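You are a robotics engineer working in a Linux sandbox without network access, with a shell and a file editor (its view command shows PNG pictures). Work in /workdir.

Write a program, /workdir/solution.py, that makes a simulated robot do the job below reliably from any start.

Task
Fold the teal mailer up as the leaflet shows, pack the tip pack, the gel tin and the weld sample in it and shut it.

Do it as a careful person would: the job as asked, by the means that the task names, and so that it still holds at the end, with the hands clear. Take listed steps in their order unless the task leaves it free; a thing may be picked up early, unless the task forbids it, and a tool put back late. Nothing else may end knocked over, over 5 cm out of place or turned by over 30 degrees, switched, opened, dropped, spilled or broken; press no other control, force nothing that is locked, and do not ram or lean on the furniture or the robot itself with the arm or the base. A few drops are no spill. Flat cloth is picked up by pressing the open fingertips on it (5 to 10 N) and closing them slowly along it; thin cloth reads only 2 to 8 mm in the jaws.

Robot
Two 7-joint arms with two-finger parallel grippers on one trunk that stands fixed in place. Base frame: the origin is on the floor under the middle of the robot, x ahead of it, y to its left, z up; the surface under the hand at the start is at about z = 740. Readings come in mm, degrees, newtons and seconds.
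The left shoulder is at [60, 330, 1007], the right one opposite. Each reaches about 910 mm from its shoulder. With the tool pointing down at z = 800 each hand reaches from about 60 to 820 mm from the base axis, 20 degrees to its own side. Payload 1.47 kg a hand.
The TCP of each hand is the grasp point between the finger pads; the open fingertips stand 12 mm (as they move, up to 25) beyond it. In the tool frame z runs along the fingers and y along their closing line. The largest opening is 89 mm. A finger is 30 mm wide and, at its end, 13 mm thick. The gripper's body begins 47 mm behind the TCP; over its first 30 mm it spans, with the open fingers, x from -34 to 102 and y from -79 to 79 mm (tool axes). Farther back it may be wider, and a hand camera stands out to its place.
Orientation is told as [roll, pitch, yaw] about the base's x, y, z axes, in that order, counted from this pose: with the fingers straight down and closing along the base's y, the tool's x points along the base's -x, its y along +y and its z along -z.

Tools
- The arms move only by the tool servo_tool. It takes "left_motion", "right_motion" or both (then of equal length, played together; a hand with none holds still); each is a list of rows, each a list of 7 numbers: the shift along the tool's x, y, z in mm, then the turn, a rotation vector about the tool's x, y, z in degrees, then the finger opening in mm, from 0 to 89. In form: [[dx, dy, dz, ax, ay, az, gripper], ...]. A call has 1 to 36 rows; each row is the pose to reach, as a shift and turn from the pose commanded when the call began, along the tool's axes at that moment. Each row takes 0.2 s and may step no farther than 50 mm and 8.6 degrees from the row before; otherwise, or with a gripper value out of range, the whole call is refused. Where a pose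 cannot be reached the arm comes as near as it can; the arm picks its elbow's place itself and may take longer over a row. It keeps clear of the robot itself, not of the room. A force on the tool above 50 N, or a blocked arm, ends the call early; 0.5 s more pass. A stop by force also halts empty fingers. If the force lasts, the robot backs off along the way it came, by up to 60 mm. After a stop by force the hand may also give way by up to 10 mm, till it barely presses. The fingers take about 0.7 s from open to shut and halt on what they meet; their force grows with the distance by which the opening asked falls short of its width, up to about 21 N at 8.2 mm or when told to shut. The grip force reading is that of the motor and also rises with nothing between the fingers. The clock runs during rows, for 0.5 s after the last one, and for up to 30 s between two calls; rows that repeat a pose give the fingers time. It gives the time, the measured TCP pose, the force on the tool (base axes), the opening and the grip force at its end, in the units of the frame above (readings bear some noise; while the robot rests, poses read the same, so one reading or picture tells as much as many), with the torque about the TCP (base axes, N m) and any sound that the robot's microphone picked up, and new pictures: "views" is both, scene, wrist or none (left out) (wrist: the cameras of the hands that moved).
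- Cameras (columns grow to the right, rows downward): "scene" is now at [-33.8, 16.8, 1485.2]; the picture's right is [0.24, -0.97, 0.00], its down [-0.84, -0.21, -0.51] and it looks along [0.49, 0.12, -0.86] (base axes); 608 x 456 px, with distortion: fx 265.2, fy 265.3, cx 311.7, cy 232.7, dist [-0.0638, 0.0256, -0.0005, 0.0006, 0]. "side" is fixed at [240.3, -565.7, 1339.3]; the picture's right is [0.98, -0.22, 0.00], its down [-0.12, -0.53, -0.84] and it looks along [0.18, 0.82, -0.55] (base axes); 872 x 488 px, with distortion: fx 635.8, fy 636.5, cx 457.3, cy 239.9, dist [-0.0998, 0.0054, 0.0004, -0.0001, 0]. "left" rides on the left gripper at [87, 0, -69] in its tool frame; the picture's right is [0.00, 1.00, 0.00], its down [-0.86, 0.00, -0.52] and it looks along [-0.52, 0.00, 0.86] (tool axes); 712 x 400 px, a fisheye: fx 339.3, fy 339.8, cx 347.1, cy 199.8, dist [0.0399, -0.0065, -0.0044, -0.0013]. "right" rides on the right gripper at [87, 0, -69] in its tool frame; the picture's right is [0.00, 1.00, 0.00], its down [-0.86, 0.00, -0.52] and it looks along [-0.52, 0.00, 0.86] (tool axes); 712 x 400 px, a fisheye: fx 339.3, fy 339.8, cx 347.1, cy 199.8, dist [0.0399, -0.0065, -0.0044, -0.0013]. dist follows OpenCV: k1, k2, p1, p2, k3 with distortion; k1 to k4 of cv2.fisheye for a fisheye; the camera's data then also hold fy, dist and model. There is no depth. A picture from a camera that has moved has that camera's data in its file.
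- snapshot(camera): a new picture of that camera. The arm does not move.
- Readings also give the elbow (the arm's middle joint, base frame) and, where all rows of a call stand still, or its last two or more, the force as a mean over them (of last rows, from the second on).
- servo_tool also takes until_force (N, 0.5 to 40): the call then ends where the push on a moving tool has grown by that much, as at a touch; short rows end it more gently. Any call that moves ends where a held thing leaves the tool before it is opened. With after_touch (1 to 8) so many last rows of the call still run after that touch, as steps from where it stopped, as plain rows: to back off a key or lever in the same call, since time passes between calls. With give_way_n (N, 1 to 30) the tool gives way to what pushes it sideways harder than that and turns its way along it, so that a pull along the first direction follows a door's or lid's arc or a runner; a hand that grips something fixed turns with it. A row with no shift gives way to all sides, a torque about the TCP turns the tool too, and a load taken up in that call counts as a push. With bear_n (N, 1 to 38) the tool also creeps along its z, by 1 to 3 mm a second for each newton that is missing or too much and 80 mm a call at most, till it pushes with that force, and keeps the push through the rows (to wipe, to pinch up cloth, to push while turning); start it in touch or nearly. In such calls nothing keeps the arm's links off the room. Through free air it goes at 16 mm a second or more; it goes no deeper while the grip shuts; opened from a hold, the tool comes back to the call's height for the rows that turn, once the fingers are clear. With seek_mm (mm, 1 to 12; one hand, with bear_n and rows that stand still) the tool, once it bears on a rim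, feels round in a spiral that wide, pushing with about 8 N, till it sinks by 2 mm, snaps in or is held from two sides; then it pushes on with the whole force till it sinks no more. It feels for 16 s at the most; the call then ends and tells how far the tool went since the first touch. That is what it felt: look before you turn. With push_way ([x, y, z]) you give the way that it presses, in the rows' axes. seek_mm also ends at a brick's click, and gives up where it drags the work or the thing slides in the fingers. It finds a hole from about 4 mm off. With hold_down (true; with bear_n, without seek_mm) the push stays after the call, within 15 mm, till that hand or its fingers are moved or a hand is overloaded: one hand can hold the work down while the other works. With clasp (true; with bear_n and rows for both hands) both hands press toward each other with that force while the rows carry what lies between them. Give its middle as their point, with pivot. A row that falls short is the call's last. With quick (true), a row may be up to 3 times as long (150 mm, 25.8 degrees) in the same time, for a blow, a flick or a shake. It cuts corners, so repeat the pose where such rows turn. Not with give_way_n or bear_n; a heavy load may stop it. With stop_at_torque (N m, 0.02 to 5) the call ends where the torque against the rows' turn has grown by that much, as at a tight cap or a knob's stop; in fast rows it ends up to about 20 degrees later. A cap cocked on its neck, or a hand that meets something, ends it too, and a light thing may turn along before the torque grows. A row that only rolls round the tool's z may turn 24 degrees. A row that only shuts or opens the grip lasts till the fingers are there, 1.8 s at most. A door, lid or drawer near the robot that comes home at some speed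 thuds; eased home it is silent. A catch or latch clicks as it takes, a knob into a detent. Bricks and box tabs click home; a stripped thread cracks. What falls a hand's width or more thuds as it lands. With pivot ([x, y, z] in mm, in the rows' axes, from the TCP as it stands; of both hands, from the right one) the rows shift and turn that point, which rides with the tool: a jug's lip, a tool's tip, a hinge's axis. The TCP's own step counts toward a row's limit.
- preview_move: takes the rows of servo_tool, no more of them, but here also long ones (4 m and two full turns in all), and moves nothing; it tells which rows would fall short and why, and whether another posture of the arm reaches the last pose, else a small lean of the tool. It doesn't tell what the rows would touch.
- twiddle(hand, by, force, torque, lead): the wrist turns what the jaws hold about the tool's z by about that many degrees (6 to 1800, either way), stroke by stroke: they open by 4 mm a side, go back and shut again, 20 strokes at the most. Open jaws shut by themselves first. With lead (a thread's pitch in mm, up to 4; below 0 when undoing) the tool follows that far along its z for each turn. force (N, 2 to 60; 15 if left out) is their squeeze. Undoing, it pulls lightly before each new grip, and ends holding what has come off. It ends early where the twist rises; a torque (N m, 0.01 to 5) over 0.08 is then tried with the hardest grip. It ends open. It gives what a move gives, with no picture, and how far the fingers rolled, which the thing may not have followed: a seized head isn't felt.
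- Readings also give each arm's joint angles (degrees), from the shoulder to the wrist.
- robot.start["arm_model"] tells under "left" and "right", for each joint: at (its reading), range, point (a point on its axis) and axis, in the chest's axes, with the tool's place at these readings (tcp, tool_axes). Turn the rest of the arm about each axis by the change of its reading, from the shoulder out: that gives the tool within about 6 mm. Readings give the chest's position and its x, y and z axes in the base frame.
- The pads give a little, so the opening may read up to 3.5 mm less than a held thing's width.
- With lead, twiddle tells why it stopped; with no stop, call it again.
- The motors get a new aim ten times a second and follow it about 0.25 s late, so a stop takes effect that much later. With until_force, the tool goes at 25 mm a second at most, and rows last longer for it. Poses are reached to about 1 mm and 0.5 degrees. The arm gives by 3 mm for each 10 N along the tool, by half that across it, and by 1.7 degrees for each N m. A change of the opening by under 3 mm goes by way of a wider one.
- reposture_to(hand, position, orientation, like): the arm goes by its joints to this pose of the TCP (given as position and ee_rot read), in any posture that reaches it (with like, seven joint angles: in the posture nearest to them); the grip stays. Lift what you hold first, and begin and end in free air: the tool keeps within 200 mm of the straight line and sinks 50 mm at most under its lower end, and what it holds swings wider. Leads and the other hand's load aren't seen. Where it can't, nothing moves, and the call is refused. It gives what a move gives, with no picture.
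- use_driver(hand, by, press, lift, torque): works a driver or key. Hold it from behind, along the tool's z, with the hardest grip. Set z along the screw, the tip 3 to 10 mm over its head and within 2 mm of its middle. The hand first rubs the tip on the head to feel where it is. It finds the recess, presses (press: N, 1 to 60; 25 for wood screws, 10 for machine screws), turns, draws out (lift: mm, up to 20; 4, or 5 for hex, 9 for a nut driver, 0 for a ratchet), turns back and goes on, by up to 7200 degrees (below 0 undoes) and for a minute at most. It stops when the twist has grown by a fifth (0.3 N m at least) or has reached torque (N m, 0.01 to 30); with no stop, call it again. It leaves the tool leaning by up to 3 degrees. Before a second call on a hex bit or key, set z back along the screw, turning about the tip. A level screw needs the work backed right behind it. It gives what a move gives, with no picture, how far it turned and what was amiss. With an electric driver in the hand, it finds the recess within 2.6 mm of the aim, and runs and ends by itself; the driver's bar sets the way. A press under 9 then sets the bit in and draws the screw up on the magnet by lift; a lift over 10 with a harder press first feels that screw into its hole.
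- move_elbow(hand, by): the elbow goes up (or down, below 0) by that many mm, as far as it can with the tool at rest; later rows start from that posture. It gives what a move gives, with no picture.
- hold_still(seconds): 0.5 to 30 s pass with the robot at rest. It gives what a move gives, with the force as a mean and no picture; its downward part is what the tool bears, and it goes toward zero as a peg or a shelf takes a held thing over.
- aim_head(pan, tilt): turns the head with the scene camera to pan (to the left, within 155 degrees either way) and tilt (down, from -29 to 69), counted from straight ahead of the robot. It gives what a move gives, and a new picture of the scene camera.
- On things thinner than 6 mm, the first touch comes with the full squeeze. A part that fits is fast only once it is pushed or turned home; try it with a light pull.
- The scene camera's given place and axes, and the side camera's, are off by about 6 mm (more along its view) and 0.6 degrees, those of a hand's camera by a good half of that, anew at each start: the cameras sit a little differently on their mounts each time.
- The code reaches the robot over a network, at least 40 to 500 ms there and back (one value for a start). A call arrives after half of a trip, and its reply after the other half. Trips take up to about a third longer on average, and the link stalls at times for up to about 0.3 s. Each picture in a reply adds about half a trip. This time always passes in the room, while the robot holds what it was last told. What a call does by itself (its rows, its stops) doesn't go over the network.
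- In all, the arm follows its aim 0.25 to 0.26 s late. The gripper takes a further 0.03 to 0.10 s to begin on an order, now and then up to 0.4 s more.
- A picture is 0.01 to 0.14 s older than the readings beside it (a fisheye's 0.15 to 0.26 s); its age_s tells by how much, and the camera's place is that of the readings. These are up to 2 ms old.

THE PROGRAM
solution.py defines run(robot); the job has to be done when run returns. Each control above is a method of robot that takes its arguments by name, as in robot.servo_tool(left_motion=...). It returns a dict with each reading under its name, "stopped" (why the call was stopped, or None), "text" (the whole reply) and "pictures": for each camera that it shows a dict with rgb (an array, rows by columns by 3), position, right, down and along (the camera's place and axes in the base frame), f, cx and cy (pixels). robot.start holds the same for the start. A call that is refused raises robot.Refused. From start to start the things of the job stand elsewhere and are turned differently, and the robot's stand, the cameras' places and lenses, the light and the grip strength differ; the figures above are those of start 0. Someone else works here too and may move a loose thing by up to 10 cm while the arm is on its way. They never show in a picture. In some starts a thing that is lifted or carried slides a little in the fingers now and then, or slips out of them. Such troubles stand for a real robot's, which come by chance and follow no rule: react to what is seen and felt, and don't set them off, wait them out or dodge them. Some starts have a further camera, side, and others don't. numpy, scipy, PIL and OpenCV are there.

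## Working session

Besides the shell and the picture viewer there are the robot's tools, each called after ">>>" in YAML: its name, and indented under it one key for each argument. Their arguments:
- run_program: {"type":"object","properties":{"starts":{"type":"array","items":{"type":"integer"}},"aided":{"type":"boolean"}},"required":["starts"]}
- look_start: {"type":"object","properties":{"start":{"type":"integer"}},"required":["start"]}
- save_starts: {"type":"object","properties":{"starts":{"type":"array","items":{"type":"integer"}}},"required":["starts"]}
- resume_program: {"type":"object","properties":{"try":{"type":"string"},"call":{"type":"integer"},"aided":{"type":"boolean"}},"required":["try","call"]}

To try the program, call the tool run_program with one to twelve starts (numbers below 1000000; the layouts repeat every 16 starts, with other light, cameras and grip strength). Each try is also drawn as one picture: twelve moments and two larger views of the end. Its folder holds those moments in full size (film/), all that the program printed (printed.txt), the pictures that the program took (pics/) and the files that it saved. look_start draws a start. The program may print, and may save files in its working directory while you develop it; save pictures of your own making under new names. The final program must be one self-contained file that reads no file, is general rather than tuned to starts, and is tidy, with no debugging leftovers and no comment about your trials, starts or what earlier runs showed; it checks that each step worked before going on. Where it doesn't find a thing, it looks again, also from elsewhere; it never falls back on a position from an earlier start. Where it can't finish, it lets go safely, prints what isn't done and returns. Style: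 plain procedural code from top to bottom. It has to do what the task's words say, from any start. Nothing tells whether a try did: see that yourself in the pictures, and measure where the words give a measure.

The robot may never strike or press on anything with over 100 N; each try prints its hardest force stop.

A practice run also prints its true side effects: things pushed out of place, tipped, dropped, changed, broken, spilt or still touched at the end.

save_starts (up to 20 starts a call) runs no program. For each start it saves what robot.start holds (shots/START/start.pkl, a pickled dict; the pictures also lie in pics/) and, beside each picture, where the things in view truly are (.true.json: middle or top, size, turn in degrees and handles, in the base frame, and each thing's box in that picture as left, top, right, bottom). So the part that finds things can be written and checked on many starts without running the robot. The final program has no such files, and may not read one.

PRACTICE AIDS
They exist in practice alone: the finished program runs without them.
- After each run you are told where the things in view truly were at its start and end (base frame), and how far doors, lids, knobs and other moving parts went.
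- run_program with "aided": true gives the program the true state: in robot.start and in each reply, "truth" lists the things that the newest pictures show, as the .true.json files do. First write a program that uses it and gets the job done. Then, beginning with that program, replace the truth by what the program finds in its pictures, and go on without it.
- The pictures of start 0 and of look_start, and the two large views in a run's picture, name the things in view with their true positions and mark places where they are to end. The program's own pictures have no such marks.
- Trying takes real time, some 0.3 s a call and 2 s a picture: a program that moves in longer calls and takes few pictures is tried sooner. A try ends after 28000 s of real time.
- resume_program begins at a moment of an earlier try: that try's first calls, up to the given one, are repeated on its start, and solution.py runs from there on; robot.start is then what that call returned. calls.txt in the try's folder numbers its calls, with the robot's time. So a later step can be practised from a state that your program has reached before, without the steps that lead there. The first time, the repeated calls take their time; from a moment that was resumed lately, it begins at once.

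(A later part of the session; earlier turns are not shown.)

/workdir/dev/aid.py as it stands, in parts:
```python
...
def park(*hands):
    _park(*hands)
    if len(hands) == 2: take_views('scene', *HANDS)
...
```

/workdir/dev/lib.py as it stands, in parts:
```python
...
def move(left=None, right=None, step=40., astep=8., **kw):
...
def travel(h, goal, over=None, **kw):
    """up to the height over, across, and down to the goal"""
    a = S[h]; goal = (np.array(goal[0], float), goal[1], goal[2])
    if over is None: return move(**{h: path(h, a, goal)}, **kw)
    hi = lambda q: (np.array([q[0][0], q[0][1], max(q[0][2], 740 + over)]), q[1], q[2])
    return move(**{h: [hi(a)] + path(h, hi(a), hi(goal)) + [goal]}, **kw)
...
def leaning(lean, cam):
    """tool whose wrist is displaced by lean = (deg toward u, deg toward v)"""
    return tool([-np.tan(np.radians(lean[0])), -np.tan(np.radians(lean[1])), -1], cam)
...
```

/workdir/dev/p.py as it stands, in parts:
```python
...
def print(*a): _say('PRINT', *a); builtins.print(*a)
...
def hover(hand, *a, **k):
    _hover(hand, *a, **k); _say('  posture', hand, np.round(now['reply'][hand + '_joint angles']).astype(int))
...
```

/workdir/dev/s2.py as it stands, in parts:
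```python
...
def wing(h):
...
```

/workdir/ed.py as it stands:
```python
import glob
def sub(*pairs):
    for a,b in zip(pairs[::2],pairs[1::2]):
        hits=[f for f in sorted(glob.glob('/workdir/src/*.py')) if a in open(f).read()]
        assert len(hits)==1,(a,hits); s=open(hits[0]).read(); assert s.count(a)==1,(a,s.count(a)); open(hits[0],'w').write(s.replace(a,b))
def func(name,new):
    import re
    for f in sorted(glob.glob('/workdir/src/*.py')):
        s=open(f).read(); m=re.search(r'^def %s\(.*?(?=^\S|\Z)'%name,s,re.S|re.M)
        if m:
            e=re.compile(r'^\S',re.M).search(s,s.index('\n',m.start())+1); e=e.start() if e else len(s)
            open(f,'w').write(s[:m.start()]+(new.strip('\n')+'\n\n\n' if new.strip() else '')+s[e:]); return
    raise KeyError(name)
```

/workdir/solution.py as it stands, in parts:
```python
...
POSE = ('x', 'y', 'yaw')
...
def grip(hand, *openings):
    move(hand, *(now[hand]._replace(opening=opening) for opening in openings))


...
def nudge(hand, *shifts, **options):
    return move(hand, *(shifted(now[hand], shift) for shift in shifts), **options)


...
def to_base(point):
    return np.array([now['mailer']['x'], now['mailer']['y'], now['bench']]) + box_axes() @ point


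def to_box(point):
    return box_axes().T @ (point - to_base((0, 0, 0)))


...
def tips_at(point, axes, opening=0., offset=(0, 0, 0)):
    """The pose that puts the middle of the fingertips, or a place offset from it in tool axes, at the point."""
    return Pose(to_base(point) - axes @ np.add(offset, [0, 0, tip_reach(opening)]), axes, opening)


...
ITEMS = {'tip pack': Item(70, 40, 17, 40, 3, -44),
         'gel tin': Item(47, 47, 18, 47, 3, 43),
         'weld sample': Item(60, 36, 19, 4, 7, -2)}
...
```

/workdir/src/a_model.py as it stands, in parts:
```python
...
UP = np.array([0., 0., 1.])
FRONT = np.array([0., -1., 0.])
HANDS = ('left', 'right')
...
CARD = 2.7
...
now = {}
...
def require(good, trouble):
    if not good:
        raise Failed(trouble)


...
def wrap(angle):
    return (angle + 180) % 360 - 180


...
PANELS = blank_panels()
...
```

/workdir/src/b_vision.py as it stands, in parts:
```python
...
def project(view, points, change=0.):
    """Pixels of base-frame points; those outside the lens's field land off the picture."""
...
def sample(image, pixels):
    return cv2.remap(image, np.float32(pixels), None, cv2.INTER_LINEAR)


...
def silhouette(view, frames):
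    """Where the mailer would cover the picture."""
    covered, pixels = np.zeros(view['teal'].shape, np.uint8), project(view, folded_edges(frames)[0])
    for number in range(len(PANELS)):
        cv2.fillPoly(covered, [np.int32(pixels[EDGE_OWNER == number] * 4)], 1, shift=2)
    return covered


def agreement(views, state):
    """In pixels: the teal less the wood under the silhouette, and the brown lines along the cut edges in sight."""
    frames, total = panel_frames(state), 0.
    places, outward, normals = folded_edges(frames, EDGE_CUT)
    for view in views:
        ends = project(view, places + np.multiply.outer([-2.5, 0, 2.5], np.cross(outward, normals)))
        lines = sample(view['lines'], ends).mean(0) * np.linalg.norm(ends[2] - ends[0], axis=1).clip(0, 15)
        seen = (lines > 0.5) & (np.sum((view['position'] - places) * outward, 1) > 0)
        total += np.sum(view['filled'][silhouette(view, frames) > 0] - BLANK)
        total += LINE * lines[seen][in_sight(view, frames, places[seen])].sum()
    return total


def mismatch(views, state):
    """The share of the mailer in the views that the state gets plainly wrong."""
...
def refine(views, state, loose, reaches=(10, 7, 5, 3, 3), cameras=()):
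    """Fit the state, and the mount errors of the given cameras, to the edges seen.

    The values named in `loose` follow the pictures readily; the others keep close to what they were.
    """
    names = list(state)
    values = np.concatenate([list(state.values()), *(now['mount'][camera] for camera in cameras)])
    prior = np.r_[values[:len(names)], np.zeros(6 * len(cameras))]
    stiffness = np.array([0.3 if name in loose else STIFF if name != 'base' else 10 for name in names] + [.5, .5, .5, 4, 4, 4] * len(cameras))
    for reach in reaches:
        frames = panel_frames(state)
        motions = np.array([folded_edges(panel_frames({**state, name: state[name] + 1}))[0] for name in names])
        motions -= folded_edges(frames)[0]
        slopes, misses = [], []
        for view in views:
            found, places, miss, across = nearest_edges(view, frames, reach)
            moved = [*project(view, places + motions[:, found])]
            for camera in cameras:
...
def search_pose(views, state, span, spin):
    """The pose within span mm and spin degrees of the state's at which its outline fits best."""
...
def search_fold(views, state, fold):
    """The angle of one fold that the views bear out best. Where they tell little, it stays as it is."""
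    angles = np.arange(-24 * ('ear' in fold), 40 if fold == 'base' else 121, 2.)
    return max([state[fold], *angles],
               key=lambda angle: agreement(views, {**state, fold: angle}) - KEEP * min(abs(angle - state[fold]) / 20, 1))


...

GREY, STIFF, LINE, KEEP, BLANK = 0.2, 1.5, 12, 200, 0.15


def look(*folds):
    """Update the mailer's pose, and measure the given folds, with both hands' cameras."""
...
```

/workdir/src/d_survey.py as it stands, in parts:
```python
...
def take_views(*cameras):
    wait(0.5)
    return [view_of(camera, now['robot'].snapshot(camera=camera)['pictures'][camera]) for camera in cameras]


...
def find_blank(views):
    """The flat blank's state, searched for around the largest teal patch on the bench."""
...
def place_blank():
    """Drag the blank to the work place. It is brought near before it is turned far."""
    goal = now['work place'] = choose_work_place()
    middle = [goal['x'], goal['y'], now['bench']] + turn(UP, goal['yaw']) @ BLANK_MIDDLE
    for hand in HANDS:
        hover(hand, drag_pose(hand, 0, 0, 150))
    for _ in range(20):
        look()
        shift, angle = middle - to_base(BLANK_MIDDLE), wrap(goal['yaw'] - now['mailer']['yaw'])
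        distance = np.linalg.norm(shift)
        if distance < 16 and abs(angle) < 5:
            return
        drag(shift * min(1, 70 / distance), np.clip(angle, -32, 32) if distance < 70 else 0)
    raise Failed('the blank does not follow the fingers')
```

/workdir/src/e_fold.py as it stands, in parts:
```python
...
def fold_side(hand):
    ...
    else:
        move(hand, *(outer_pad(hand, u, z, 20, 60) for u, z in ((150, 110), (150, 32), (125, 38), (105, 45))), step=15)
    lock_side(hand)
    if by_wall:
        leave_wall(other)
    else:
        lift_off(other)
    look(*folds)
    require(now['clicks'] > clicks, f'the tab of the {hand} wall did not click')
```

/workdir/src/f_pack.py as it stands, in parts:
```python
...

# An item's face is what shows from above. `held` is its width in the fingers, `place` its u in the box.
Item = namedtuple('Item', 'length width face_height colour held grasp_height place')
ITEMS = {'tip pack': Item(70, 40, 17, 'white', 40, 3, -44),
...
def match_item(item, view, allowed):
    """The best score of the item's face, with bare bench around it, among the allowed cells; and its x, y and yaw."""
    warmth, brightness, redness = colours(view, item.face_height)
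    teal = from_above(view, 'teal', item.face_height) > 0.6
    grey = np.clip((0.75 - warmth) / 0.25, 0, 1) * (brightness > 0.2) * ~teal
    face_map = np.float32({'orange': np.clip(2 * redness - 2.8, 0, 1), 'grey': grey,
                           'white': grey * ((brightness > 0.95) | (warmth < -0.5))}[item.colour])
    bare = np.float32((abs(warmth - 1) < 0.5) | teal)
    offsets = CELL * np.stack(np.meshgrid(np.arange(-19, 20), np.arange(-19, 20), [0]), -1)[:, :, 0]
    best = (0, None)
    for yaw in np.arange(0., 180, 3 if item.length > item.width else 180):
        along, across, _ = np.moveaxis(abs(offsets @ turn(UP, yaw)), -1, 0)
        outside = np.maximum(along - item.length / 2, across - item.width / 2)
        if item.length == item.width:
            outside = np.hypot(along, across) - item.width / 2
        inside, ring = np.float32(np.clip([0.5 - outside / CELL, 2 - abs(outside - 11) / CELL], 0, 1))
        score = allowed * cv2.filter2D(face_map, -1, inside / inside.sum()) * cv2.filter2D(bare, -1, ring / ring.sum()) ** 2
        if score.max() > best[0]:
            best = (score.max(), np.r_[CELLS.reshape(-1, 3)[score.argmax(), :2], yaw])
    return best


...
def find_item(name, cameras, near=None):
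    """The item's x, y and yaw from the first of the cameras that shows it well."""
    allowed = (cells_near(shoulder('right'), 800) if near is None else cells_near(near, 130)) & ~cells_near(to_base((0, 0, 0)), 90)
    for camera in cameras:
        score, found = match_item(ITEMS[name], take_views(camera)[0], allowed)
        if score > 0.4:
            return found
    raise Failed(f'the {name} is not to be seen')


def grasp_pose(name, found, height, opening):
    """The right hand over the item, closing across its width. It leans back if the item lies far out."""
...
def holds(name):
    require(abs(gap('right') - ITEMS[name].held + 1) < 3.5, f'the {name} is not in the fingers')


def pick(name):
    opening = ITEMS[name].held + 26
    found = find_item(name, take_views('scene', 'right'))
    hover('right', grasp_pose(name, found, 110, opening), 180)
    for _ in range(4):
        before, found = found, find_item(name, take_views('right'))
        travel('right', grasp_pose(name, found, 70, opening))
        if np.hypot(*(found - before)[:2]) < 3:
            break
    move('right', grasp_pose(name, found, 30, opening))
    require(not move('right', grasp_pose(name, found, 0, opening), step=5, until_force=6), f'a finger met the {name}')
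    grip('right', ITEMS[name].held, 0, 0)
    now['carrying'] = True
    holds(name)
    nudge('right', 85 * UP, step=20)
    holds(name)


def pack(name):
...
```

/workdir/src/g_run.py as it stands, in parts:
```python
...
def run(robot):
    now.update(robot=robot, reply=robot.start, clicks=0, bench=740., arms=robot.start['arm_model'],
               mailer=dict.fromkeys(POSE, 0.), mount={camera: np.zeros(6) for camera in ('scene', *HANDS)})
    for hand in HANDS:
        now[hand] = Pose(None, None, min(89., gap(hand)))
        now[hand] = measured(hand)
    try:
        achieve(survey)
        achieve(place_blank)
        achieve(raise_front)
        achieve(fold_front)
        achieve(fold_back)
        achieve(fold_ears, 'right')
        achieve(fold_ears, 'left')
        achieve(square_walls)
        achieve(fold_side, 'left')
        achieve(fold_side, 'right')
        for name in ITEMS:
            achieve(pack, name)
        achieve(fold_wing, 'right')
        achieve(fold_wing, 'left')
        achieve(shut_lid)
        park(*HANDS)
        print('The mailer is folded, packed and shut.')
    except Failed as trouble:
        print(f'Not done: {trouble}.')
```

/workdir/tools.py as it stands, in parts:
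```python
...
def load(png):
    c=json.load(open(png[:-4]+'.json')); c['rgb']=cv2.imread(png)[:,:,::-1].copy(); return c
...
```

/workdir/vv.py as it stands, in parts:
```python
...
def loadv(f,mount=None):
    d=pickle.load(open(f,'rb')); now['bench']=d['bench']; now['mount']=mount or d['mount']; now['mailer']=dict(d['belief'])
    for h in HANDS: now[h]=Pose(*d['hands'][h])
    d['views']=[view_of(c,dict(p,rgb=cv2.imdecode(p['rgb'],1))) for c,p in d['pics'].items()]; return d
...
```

```bash
cd /workdir; cat > t1.py <<'E'
from ed import *
sub("np.clip((0.75 - warmth) / 0.25, 0, 1)","np.clip((0.62 - warmth) / 0.15, 0, 1)","(abs(warmth - 1) < 0.5) | teal","(warmth > 0.62) & (warmth < 1.5) | teal","score > 0.4:","score > 0.45:")
sub("""GREY, STIFF, LINE, KEEP, BLANK = 0.2, 1.5, 12, 200, 0.15


""","","[silhouette(view, frames) > 0] - BLANK)","[silhouette(view, frames) > 0] - 0.15)","total += LINE *","total += 12 *","< GREY)","< 0.2)","- KEEP * min","- 200 * min",
"""    stiffness = np.array([0.3 if name in loose else STIFF if name != 'base' else 10 for name in names] + [.5, .5, .5, 4, 4, 4] * len(cameras))
""","""    stiffness = np.array([0.3 if name in loose else 10 if name == 'base' else 1.5 for name in names]
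                         + [0.5, 0.5, 0.5, 4, 4, 4] * len(cameras))
""")
func('look','''
def locate(views, folds=(), doubt=0.06):
    """Update the mailer's pose and the given folds. If they fit badly, it is searched for round about."""
    state = fit(views, now['mailer'], folds)
    if mismatch(views, state) > doubt:
        elsewhere = fit(views, search_pose(views, now['mailer'], 110, 35), folds)
        state = max(state, elsewhere, key=lambda option: agreement(views, option))
    require(mismatch(views, state) < 0.35, 'the mailer does not look as it should')
    now['mailer'] = state


def look(*folds):
    """Measure the mailer's pose and the given folds with both hands' cameras."""
    before = to_base((0, 0, 0))
    locate(take_views(*HANDS), folds)
    require(np.linalg.norm(to_box(before)) < 35, 'the mailer has moved')


def look_afresh():
    """Measure the pose and all folds that can still move, with all cameras."""
    views = take_views('scene', *HANDS)
    folds = ['back wall', 'base', 'front wall', 'lid', 'tuck flap']
    for hand in HANDS:
        folds += [f'{hand} lid wing']
        if hand not in now['locked']:
            folds += [f'{hand} {name}' for name in ('outer wall', 'inner wall', 'front ear', 'back ear')]
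    locate(views, tuple(folds), 0)
''')
sub("""    for _ in range(20):
        look()
""","""    for _ in range(20):
        locate(take_views(*HANDS))
""","clicks=0, bench=740.,","clicks=0, bench=740., locked=set(), tried=set(), covered=0.,",
"""    require(now['clicks'] > clicks, f'the tab of the {hand} wall did not click')
""","""    require(now['clicks'] > clicks, f'the tab of the {hand} wall did not click')
    now['locked'].add(hand)
""")
sub("held grasp_height place')","held grasp_height place lean')","3, -44)","3, -44, 12)","3, 43)","3, 43, -12)","7, -2)","7, -2, 4)",
"`held` is its width in the fingers, `place` its u in the box.","`held` is its width in the fingers, `place` its u in the box;\n# the wrist leans by `lean` there, to keep clear of the side wall.")
func('pick','''
def pick(name):
    opening = ITEMS[name].held + 26
    found = find_item(name, ('scene', 'right', 'left'))
    hover('right', grasp_pose(name, found, 110, opening), 180)
    for _ in range(4):
        before, found = found, find_item(name, ('right', 'scene'), found)
        travel('right', grasp_pose(name, found, 70, opening))
        if np.hypot(*(found - before)[:2]) < 5:
            break
    move('right', grasp_pose(name, found, 30, opening))
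    require(not move('right', grasp_pose(name, found, 0, opening), step=5, until_force=6), f'a finger met the {name}')
    grip('right', ITEMS[name].held, 0, 0)
    now['carrying'] = True
    holds(name)
    nudge('right', 85 * UP, step=20)
    holds(name)
''')
func('pack','''
def lay_in(name):
    """Lay the held item on the base. The hand comes in from the right, in front of the lid's wing."""
    item = ITEMS[name]

    def over_place(height, opening=0):
        lean, u = np.interp(height, [20, 45], [item.lean, 6]), item.place + min(height, 20) * np.tan(np.radians(item.lean))
        return tips_at((u, -1, CARD + item.grasp_height + height), leaning(lean, -4, FRONT), item.held)._replace(opening=opening)

    travel('right', tips_at((250, -10, 90), leaning(0, 0, FRONT)))
    holds(name)
    locate(take_views(*HANDS))
    travel('right', over_place(85))
    look()
    holds(name)
    lowest = 2 + 0.4 * abs(item.lean)
    move('right', *(over_place(height) for height in (45, 20, lowest)), step=5, spin=3, until_force=5)
    holds(name)
    height = to_box(now['right'].tcp)[2] - to_box(over_place(lowest).tcp)[2] + lowest
    grip('right', item.held + 7, item.held + 7)
    now['carrying'] = False
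    move('right', *(over_place(max(z, height), item.held + 7) for z in (20, 45, 100)), step=15)


def has_arrived(name):
    """Look into the box: whether more of the base is covered now, by about the item's size."""
    axes = leaning(10, -10, FRONT)
    travel('right', tips_at((0, -20, 130), axes, 89))
    view = take_views('right')[0]
    locate([view])
    floor = np.array([[to_base((u, v, 10)) for u in range(-76, 77, 2)] for v in range(-24, 43, 2)])
    covered = 4 * np.sum(sample(view['teal'], project(view, floor)) < 0.5)
    move('right', tips_at((250, -20, 130), axes, 89))
    arrived = covered - now['covered'] > 0.35 * ITEMS[name].length * ITEMS[name].width
    if arrived:
        now['covered'] = covered
    return arrived


def pack(name):
    if name in now['tried']:
        hover('right', tips_at((250, -20, 130), leaning(10, -10, FRONT), 89))
        if has_arrived(name):
            return
        park('right')
    pick(name)
    now['tried'].add(name)
    lay_in(name)
    require(has_arrived(name), f'the {name} is not in the box')
''')
E
python3 t1.py; cat > t2.py <<'E'
import os; os.environ['OMP_NUM_THREADS']=os.environ['OPENBLAS_NUM_THREADS']='1'
from vv import *
import multiprocessing as mp
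cv2.setNumThreads(1)
def err(m,t): return np.array([m['x']-t['x'],m['y']-t['y'],wrap(m['yaw']-t['yaw'])])
def one(d0):
    fs=sorted(glob.glob(d0+'/v*survey-*.pkl')); c=pickle.load(open(d0+'/cp_survey.pkl','rb')); Z=lambda:{k:np.zeros(6) for k in ('scene',*HANDS)}
    ds=[loadv(f,Z()) for f in fs]; now['bench']=740.; t0=time.time(); s=find_blank(ds[0]['views']); e0=err(s,ds[0]['true']); now['bench']=c['bench']
    views=sum((d['views'] for d in ds),[]); s=refine(views,s,POSE,(16,10,6,4,3),('scene',*HANDS))
    o='%s %s %s folds %.0f dmount %s %.0fs'%(d0[-2:],e0,err(s,ds[-1]['true']),max(abs(s[k]) for k in PANELS),np.array([np.abs(now['mount'][k]-c['mount'][k]).reshape(2,3).max(1) for k in HANDS]).ravel(),time.time()-t0)
    mount=now['mount']; E=[]
    for f in sorted(glob.glob(d0+'/v*look-place*.pkl')):
        d=loadv(f,mount); b=err(now['mailer'],d['true']); locate(d['views']); E.append([np.hypot(*b[:2]),abs(b[2]),*abs(err(now['mailer'],d['true'])),100*mismatch(d['views'],now['mailer'])])
    o+=' place %s'%np.max(E,0); C=[]
    for f in sorted(glob.glob(d0+'/v*look-pack.pkl'))[2::3]:
        d=loadv(f,mount); v=d['views'][1]; locate([v]); floor = np.array([[to_base((u, v, 10)) for u in range(-76, 77, 2)] for v in range(-24, 43, 2)])
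        C.append((int(4*np.sum(sample(v['teal'], project(v, floor)) < 0.5)),round(float(np.hypot(*err(now['mailer'],d['true'])[:2])),1)))
    return o+str(C)
for o in mp.Pool(2).map(one,sorted(glob.glob('/workdir/runs/06[24]_start*'))): print(o)
E
time python3 t2.py
```

```text
48 [-0.7 -0.8  0.5] [-0.2  0.5  0.3] folds 1 dmount [0.2 0.  0.2 0. ] 10s place [10.   5.6  0.4  1.1  0.3  0. ][]
49 [-2.5  4.7  0. ] [-0.5  1.3  0.1] folds 1 dmount [0.9 0.1 1.2 0.1] 11s place [22.1 15.   0.6  1.1  0.6  0. ][]
50 [ 0.8 -3.1  0.3] [ 0.8 -0.3  0.4] folds 1 dmount [0.4 0.1 0.5 0. ] 10s place [13.9  1.1  0.9  0.5  0.4  0.1][]
52 [ 2.4 -2.6  1. ] [-0.4  0.9 -0.5] folds 1 dmount [0.7 0.1 0.8 0.1] 10s place [39.7 14.   0.8  1.1  0.5  0. ][]
54 [-2.2 -2.3 -0.2] [ 0.6  0.5 -0.1] folds 1 dmount [0.3 0.  0.1 0.1] 10s place [8.5 1.9 0.6 0.2 0.5 0. ][]
55 [ 2.5  0.2 -0. ] [-0.9  1.2 -0.3] folds 1 dmount [0.4 0.1 0.2 0. ] 9s place [22.7 14.   1.7  1.7  0.4  0. ][]
56 [ 0.4 -3.8  0. ] [-0.4  0.4  0.4] folds 1 dmount [0.3 0.1 0.1 0.1] 11s place [3.2 0.6 0.6 0.8 0.5 0.1][]
58 [ 3.9  6.4 -0.3] [ 0.3 -0.  -0.3] folds 2 dmount [2.4 0.1 2.1 0.1] 10s place [19.8 23.   0.5  1.3  0.3  0. ][]
64 [-1.  -0.4  0.1] [-0.   0.9  0.3] folds 1 dmount [0.3 0.1 0.3 0. ] 10s place [7.6 3.6 0.3 0.8 0.3 0. ][(2748, 0.6), (5016, 0.8), (7048, 0.3)]
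66 [-0.9  4.8  0.2] [ 0.6 -0.2  0.4] folds 1 dmount [0.7 0.1 0.5 0.1] 9s place [9.7 1.1 0.5 0.6 0.4 0. ][(2748, 1.0), (5232, 1.0), (6780, 1.0)]
68 [1.8 0.7 0.4] [0.2 0.6 0.6] folds 1 dmount [0.8 0.1 0.9 0. ] 10s place [16.4 12.   0.7  0.9  0.6  0. ][]
72 [-5.6 -3.2  0.8] [-0.3  0.9  0.4] folds 2 dmount [0.3 0.  0.3 0. ] 9s place [4.1 1.6 0.4 1.  0.5 0. ][(2968, 1.3), (5300, 1.2), (7268, 1.2)]
73 [-0.7  5.2  0. ] [0.9 0.1 0.1] folds 2 dmount [0.9 0.1 0.7 0.1] 10s place [24.3 10.   1.3  0.7  0.5  0. ][(2716, 0.4), (4884, 0.4), (6816, 0.1)]
75 [-2.9  1.3 -0. ] [0.4 0.1 0.3] folds 1 dmount [0.2 0.  0.2 0. ] 11s place [27.2  9.7  0.6  0.5  0.4  0. ][(2744, 0.8), (5000, 0.8), (6912, 0.7)]
77 [-2.   4.1  0.5] [-0.8 -0.7  0.2] folds 1 dmount [0.9 0.1 0.7 0.1] 10s place [38.3 19.1  1.3  0.8  0.4  0. ][(2560, 1.7), (4880, 1.7), (6800, 1.6)]
79 [-0.4 -1.4 -0.3] [-0.6 -0.5 -0.3] folds 2 dmount [1.5 0.1 1.4 0.1] 11s place [39.  16.7  0.8  1.3  0.3  0. ][(2860, 1.5)]
real	1m53.545s
user	3m4.172s
sys	0m34.820s
```

```bash
cd /workdir; W=150 ./lg2 64 68 "checkpoint square" | grep -v "posture\|hover<\|travel<\|raise_side\|catch_edge\|press_on" | head -64
```

```text
== checkpoint square_walls 726.8 real 1210 err [0. 0. 0.] {}
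806 bend_over<fold_side l [-124 -11 72] F [-1 0 0] g 50.1 e0.8 L fr ear:89, L bk ear:89, L outer:88, L inner:16 
809 bend_over<fold_side l [-109 -10 57] F [0 -3 8] g 56.1 gf3 e4.7 L outer:90, L top:32, L inner:48 
810 bear<bend_over l [-109 -10 55] F [0 0 8] g 56.1 gf3 e4.5 L top:43, L inner:46 
811 bear<bend_over l [-109 -10 50] F [-1 -1 5] g 55.5 e3.4 L outer:88, L top:74, L inner:38 
812 bear<bend_over l [-110 -10 48] F [0 0 9] g 55.9 gf3 e4.9 L top:82, L inner:42 
813 bear<bend_over l [-109 -10 46] F [3 -1 15] g 57.1 gf6 e6.7 L inner:51 
816 bend_over<fold_side l [-80 -11 52] F [0 1 1] g 55.2 e1.1 L outer:90, L top:65, L inner:29 
819 lock_side<fold_side l [-84 -10 29] F [1 1 1] g 31.8 e0.8 L top:81, L inner:71 LIM [-20 -4 28 155 -10 27 174] 
820 lock_side<fold_side l [-92 -10 30] F [7 -1 6] g 12.2 gf16 e2.4 L top:69, L inner:111 LIM [-35 -4 42 155 -8 27 172] 
822 lock_side<fold_side l [-91 -11 31] F [0 1 1] g 9.2 gf14 e1.3 L top:65, L inner:115 
823 lock_side<fold_side l [-91 -11 29] F [1 -3 6] g 9.2 gf15 e2.7 
824 lock_side<fold_side l [-91 -10 29] F [1 -6 13] g 9.2 gf14 e5.4 
825 lock_side<fold_side l [-91 -10 28] F [1 -6 16] g 9.2 gf15 e7.4 L top:69, L inner:111 
826 lock_side<fold_side l [-91 -9 25] F [1 -5 17] g 9.2 gf16 e7.6 L top:71, L inner:110 
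828 lock_side<fold_side l [-91 -8 23] F [1 -4 18] g 9.2 gf15 e8.0 L top:72, L inner:108 
829 lock_side<fold_side l [-91 -8 21] F [1 -3 18] g 9.2 gf16 e9.0 L top:73 
830 lock_side<fold_side l [-91 -8 22] F [0 0 -1] g 24.6 e1.5 L inner:107 
831 lock_side<fold_side l [-90 -10 76] F [0 1 0] g 0.1 gf22 e1.0 
833 lock_side<fold_side l [-90 -11 63] F [0 0 0] g 0.1 gf23 e0.7 
834 bear<lock_side l [-91 -10 62] F [-1 0 5] g 0.1 gf23 e2.7 
834 bear<lock_side l [-91 -10 62] F [0 -3 7] g 0.1 gf23 e4.4 L top:75, L inner:104 
835 bear<lock_side l [-92 -9 61] F [0 -5 16] g 0.1 gf22 e7.8 L top:78, L inner:101 
836 bear<lock_side l [-92 -9 61] F [1 -3 11] g 0.1 gf22 e6.1 
838 lock_side<fold_side l [-100 -11 143] F [1 -1 0] g 60.3 e0.9 
840 lift_off<fold_side r [135 -21 149] F [0 0 0] g 47.6 e1.7 
PRINT fold_side:the tab of the L did not click
844 let_go l [-100 -10 147] F [0 0 0] g 72.4 e0.1 
845 let_go l [-107 -10 206] F [0 0 0] g 72.4 e1.1 
847 let_go r [136 -20 151] F [1 0 0] g 59.6 e0.0 
848 let_go r [153 -10 208] F [0 -1 0] g 59.6 e1.3 
892 fold_side l [-77 -9 56] F [1 -1 0] g 60.0 e1.2 
898 lock_side<fold_side l [-84 -9 28] F [0 -1 0] g 30.7 e0.7 x:384 
899 lock_side<fold_side l [-94 -9 29] F [2 2 0] g 12.3 gf16 e1.1 L top:74, L inner:106, y:217 
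901 lock_side<fold_side l [-92 -10 31] F [-2 0 -1] g 9.3 gf15 e2.1 L top:63, L inner:116 
902 lock_side<fold_side l [-92 -10 29] F [-1 -4 8] g 9.3 gf16 e3.0 
904 lock_side<fold_side l [-92 -9 29] F [-2 -9 18] g 9.3 gf17 e5.2 L top:65, L inner:115 
905 lock_side<fold_side l [-92 -9 27] F [-1 -8 19] g 9.3 gf17 e6.6 L top:68, L inner:112 
906 lock_side<fold_side l [-92 -8 24] F [-1 -5 19] g 9.5 gf17 e7.2 L top:69, L inner:111 
907 lock_side<fold_side l [-92 -7 20] F [-1 -3 17] g 9.5 gf15 e6.5 L top:72, L inner:108 
908 lock_side<fold_side l [-92 -6 20] F [1 0 0] g 24.8 e0.8 L top:67, L inner:102 
910 lock_side<fold_side l [-91 -8 76] F [0 0 0] g 0.0 gf23 e2.0 L fr ear:86, L bk ear:80, L outer:52, L top:44, L inner:68 
911 lock_side<fold_side l [-90 -9 64] F [0 0 0] g 0.0 gf23 e1.4 L top:46, L inner:71 
912 bear<lock_side l [-91 -8 63] F [1 -2 7] g 0.0 gf23 e3.4 
913 bear<lock_side l [-91 -8 62] F [2 -2 9] g 0.0 gf22 e4.5 L inner:72 
914 bear<lock_side l [-91 -8 62] F [2 -2 13] g 0.0 gf22 e5.9 L top:44, L inner:74 
916 lock_side<fold_side l [-100 -9 144] F [0 -1 1] g 60.3 e0.9 L inner:68 
918 lift_off<fold_side r [133 -20 149] F [1 0 0] g 48.2 e1.6 
PRINT fold_side:the tab of the L did not click
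922 let_go l [-99 -9 147] F [0 0 0] g 72.4 e0.0 
923 let_go l [-105 -10 207] F [1 0 0] g 72.4 e0.6 
925 let_go r [136 -20 151] F [1 0 0] g 60.1 e0.0 
926 let_go r [154 -9 207] F [0 0 -2] g 60.1 e1.3 
972 fold_side l [-77 -10 55] F [-1 0 0] g 59.8 e0.7 L fr ear:88, L bk ear:87, L outer:76 
975 lock_side<fold_side l [-84 -9 28] F [-1 1 0] g 30.0 e0.9 L fr ear:89, L bk ear:89, L outer:89, L top:61, L inner:93 LIM [-8 -3 15 155 -13 27 176] 
977 lock_side<fold_side l [-92 -9 29] F [4 -2 6] g 12.4 gf16 e2.3 L top:66, L inner:114 LIM [-37 -4 44 155 -10 26 173] 
979 lock_side<fold_side l [-90 -10 30] F [0 0 0] g 9.3 gf18 e0.3 L top:61, L inner:119 
980 lock_side<fold_side l [-91 -10 29] F [0 -2 7] g 9.3 gf18 e1.7 
981 lock_side<fold_side l [-91 -10 28] F [0 -6 14] g 9.3 gf18 e4.5 
982 lock_side<fold_side l [-91 -10 28] F [0 -8 20] g 9.3 gf18 e6.9 L top:64, L inner:116 
984 lock_side<fold_side l [-91 -8 24] F [1 -5 17] g 9.3 gf15 e6.1 L top:68, L inner:112 
985 lock_side<fold_side l [-91 -7 21] F [0 -6 17] g 9.3 gf16 e7.0 L top:69, L inner:111 
986 lock_side<fold_side l [-91 -6 20] F [1 0 0] g 24.8 e1.3 L top:64, L inner:104 
988 lock_side<fold_side l [-88 -9 73] F [7 1 0] g 13.7 gf28 e3.4 base:7, L top:57, L inner:113, R outer:-5, R top:10, R inner:2, y:224 
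```

```bash
cd /workdir; for s in 66 72; do W=190 ./lg2 64 $s "checkpoint fold_wing_left" | grep -v "posture\|hover<\|travel<" | head -20; echo; done; W=190 ./lg2 64 72 "checkpoint fold_wing_left" | grep -v "posture\|hover<\|travel<" | sed -n 21,36p
```

```text
== checkpoint fold_wing_L 1077.9 real 1858 err [0. 0. 0.] {L bk ear:-8, R bk ear:-10}
1109 shut_lid l [-18 83 30] F [-2 2 6] g 89.6 gf2 e2.8 
1110 shut_lid l [-16 67 29] F [0 2 1] g 89.0 e1.7 
1118 crease_tuck<shut_lid r [42 54 188] F [1 0 -1] g 40.1 e0.6 
1120 crease_tuck<shut_lid r [42 53 188] F [1 0 0] g 3.1 gf25 e0.3 lid:0 
1124 crease_tuck<shut_lid r [42 25 159] F [0 -1 2] g 3.2 gf25 e0.5 tuck flap:91 
1130 crease_tuck<shut_lid r [96 -17 211] F [0 0 1] g 29.9 e3.9 y:251 
1140 shut_lid r [1 48 189] F [-1 0 0] g 25.1 e1.3 
1146 shut_lid r [-1 -28 77] F [1 -1 3] g 39.2 gf6 e2.3 bk:91, lid:71, tuck flap:104, x:382 
1148 shut_lid r [0 -56 67] F [0 0 2] g 69.8 e0.5 fr:84, lid:87, tuck flap:92, x:375, yaw:-109 
1149 bear<shut_lid r [0 -56 67] F [0 1 3] g 69.8 e1.8 
1150 bear<shut_lid r [0 -55 62] F [0 0 2] g 69.8 e1.0 lid:91, tuck flap:88 
1151 bear<shut_lid r [0 -54 61] F [1 1 6] g 70.6 gf3 e3.8 
1155 shut_lid r [0 -55 78] F [0 0 0] g 69.4 e1.4 
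1156 shut_lid r [2 -56 195] F [-1 0 0] g 69.4 e3.2 
1158 shut_lid l [-115 107 149] F [0 1 0] g 88.6 e2.4 
== checkpoint shut_lid 1160.0 real 2022 err [0. 0. 0.] {L bk ear:-8, R bk ear:-10}
PRINT The mailer is folded, packed and shut.

== checkpoint fold_wing_L 1242.6 real 2036 err [0. 0. 0.] {L bk ear:-8, R bk ear:-8}
1279 shut_lid l [-17 85 31] F [-3 0 6] g 89.9 e2.8 
1280 shut_lid l [-15 69 29] F [0 2 2] g 89.9 e1.6 
1291 crease_tuck<shut_lid r [42 53 188] F [0 0 0] g 39.9 e1.2 
1293 crease_tuck<shut_lid r [43 54 188] F [1 0 2] g 2.7 gf22 e1.2 lid:1 
1299 crease_tuck<shut_lid r [44 25 159] F [1 -1 2] g 3.1 gf22 e1.7 tuck flap:90 
1305 crease_tuck<shut_lid r [99 -15 211] F [0 1 -1] g 29.9 e2.0 
1317 shut_lid r [2 46 188] F [-1 0 1] g 24.8 e1.3 
1323 shut_lid r [0 -32 77] F [-1 -6 5] g 40.0 gf7 e4.9 bk:91, lid:71, tuck flap:88, x:387, y:278 
1326 shut_lid r [0 -55 69] F [1 1 3] g 70.9 e2.5 lid:84, tuck flap:53, x:382 
1327 bear<shut_lid r [0 -55 68] F [1 0 6] g 70.9 e2.9 tuck flap:48 
1328 bear<shut_lid r [0 -55 68] F [-2 1 6] g 70.9 gf2 e3.8 
1332 shut_lid r [1 -55 85] F [1 1 2] g 70.3 e1.2 lid:72, tuck flap:47 
1334 shut_lid r [-1 -55 204] F [-1 0 0] g 69.9 e1.7 lid:51 
1336 shut_lid l [-114 107 151] F [0 0 0] g 88.9 e1.3 
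WARN lid 50.8 84
PRINT shut_lid:the lid stands at 51 degrees
1339 let_go l [-115 108 151] F [1 -1 0] g 88.9 e0.0 
1341 let_go l [-140 139 195] F [0 1 0] g 88.9 e1.0 
1342 let_go r [-1 -55 208] F [1 0 -1] g 81.8 e0.1 

1344 let_go r [16 -55 266] F [0 0 0] g 81.8 e1.4 
PRINT Not done:the L hand cannot reach its place.
```

```bash
cd /workdir; grep -h WARN runs/06[24]_*/log.txt | sort | awk '{printf "%s; ", $0}'; echo; cat > t1.py <<'E'
from vv import *
K={'raise_front':['front wall','back wall'],'fold_front':['front wall'],'fold_back':['back wall','lid'],'fold_ears_right':['right front ear','right back ear'],'fold_ears_left':['left front ear','left back ear','front wall','back wall'],'square_walls':['front wall','back wall','lid','left front ear','left back ear','right front ear','right back ear'],'fold_wing_right':['right lid wing','lid','back wall'],'fold_wing_left':['left lid wing','right lid wing','lid','back wall']}
for k,fs in K.items():
    T=[pickle.load(open(f,'rb'))['truth'] for f in glob.glob('runs/064_*/cp_%s.pkl'%k)]
    print(k,*('%s %d..%d;'%(n,min(a),max(a)) for n in fs for a in [[t['teal mailer '+n]['now'] for t in T]]))
E
python3 t1.py; cat fake.py | head -50
```

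```text
WARN lid 49.1 84; WARN lid 49.3 84; WARN lid 50.8 84; WARN lid 50.9 84; WARN lid 51.1 84; 
raise_front front wall 42..44; back wall 18..20;
fold_front front wall 87..89;
fold_back back wall 85..87; lid 1..1;
fold_ears_right right front ear 83..85; right back ear 79..82;
fold_ears_left left front ear 84..86; left back ear 79..81; front wall 80..82; back wall 78..80;
square_walls front wall 87..89; back wall 85..87; lid 1..1; left front ear 84..86; left back ear 79..81; right front ear 81..84; right back ear 74..82;
fold_wing_right right lid wing 91..93; lid -1..-1; back wall 86..87;
fold_wing_left left lid wing 90..94; right lid wing 91..92; lid -1..0; back wall 88..89;
import pickle,glob,sys,lay,collections
exec(''.join(open(f).read() for f in sorted(glob.glob('/workdir/src/*.py'))))
np.set_printoptions(precision=0,suppress=True,linewidth=200)
def jac(h,q):
    st=now['robot'].start; m=now['arms'][h]; R=np.eye(3); o=np.array(st['chest position']); A=[];P=[]
    for a,p,r,x in zip(m['axis'],m['point'],m['at'],q):
        P.append(o+R@p); A.append(R@a); R=R@turn(a,x-r); o=P[-1]-R@p
    t=o+R@m['tcp']; A=np.array(A); return t,R@np.transpose(m['tool_axes']),np.vstack([np.cross(A,t-np.array(P)).T*np.pi/180,A.T]),np.array(P)
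def spheres(h,q,g):
    p,R,_,P=jac(h,q); out=[]
    def seg(a,b,r,n=6): out.extend((*(a+(b-a)*t),r) for t in np.linspace(0,1,n))
    seg(P[0]-[0,0,250],P[0],65); seg(P[0],P[2],62); seg(P[2],P[3],62,2); seg(P[3],P[4],58,8); seg(P[4],P[6],50,3); seg(P[6]-R[:,2]*110,P[6],45,4)
    T=lambda *a:p+R@np.array(a,float)
    seg(T(0,-30,-75),T(0,30,-75),36,3); seg(T(0,-15,-115),T(0,15,-115),38,2); seg(T(-42,0,-85),T(-42,0,-105),20,2); seg(T(30,0,-110),T(87,0,-72),14,4); seg(T(87,0,-72),T(87,0,-72),20,1)
    for s in (-1,1): seg(T(0,s*(g/2+30),-40),T(0,s*(g/2+5),8),15,4)
    return np.array(out)
def who():
    f=sys._getframe(2); n=[]
    while f.f_code.co_name!='achieve' and f.f_code.co_name!='<module>':
        if f.f_code.co_name not in('move','play','nudge','grip','travel','servo_tool','reposture_to','both'): n.append('%s:%d'%(f.f_code.co_name,f.f_lineno))
        f=f.f_back
    return '<'.join(n[-2:])
class Robot:
    class Refused(Exception): pass
    def __init__(s,k):
        s.start=pickle.load(open(f'shots/{k}/start.pkl','rb')); s.r=dict(s.start); s.q={h:np.array(s.start[h+'_joint angles']) for h in HANDS}; s.g=dict(left=89,right=89); s.t=0; s.cmd={}; s.bad={}
    def solve(s,h,p,R):
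        q=s.q[h]; lo,hi=np.transpose(now['arms'][h]['range'])
        for i in range(6):
            t,A,J,P=jac(h,q); e=np.r_[p-t,Rotation.from_matrix(R@A.T).as_rotvec(degrees=True)]
            if np.linalg.norm(e)<.3: break
            Wt=np.array([1,1,1,3,3,3.]); J=J*Wt[:,None]; w=np.clip(np.minimum(q-lo,hi-q)/12,.02,1)
            q=np.clip(q+np.clip(w*(J.T@np.linalg.solve((J*w)@J.T+.01*np.eye(6),e*Wt)),-20,20),lo,hi)
        s.q[h]=q; m=min((q-lo).min(),(hi-q).min())
        if np.linalg.norm(e)>3 : s.flag('REACH',h,-np.linalg.norm(e),q)
        elif m<3: s.flag('lim',h,m,q)
    def flag(s,k,h,v,x):
        w=who(); key=(w.split('<')[-1].split(':')[0],k,h); x=(w,x)
        if key not in s.bad or v<s.bad[key][0]: s.bad[key]=(round(v),x)
    def reply(s,stopped=None):
        for h in HANDS:
            p,R=s.cmd.get(h) or jac(h,s.q[h])[:2]
            s.r.update({h+'_position':p,h+'_ee_rot':Rotation.from_matrix(R@FINGERS_DOWN).as_euler('xyz',degrees=True),h+'_grip_width':s.g[h],h+'_contact_force':np.array([0,0,0.]),h+'_joint angles':s.q[h]})
        return dict(s.r,stopped=stopped,text='',clock=s.t)
    def servo_tool(s,**k):
        base={h:s.cmd.get(h) or jac(h,s.q[h])[:2] for h in HANDS}; hs=[h for h in HANDS if h+'_motion' in k]; n=len(k[hs[0]+'_motion']); assert n<=36
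        for i in range(n):
            for h in hs:
                r=k[h+'_motion'][i]; assert np.isfinite(r).all(); p,R=base[h]; s.cmd[h]=(p+R@r[:3],R@Rotation.from_rotvec(r[3:6],degrees=True).as_matrix()); s.g[h]=r[6]; s.solve(h,*s.cmd[h])
            if i%3==0 or i==n-1:
```

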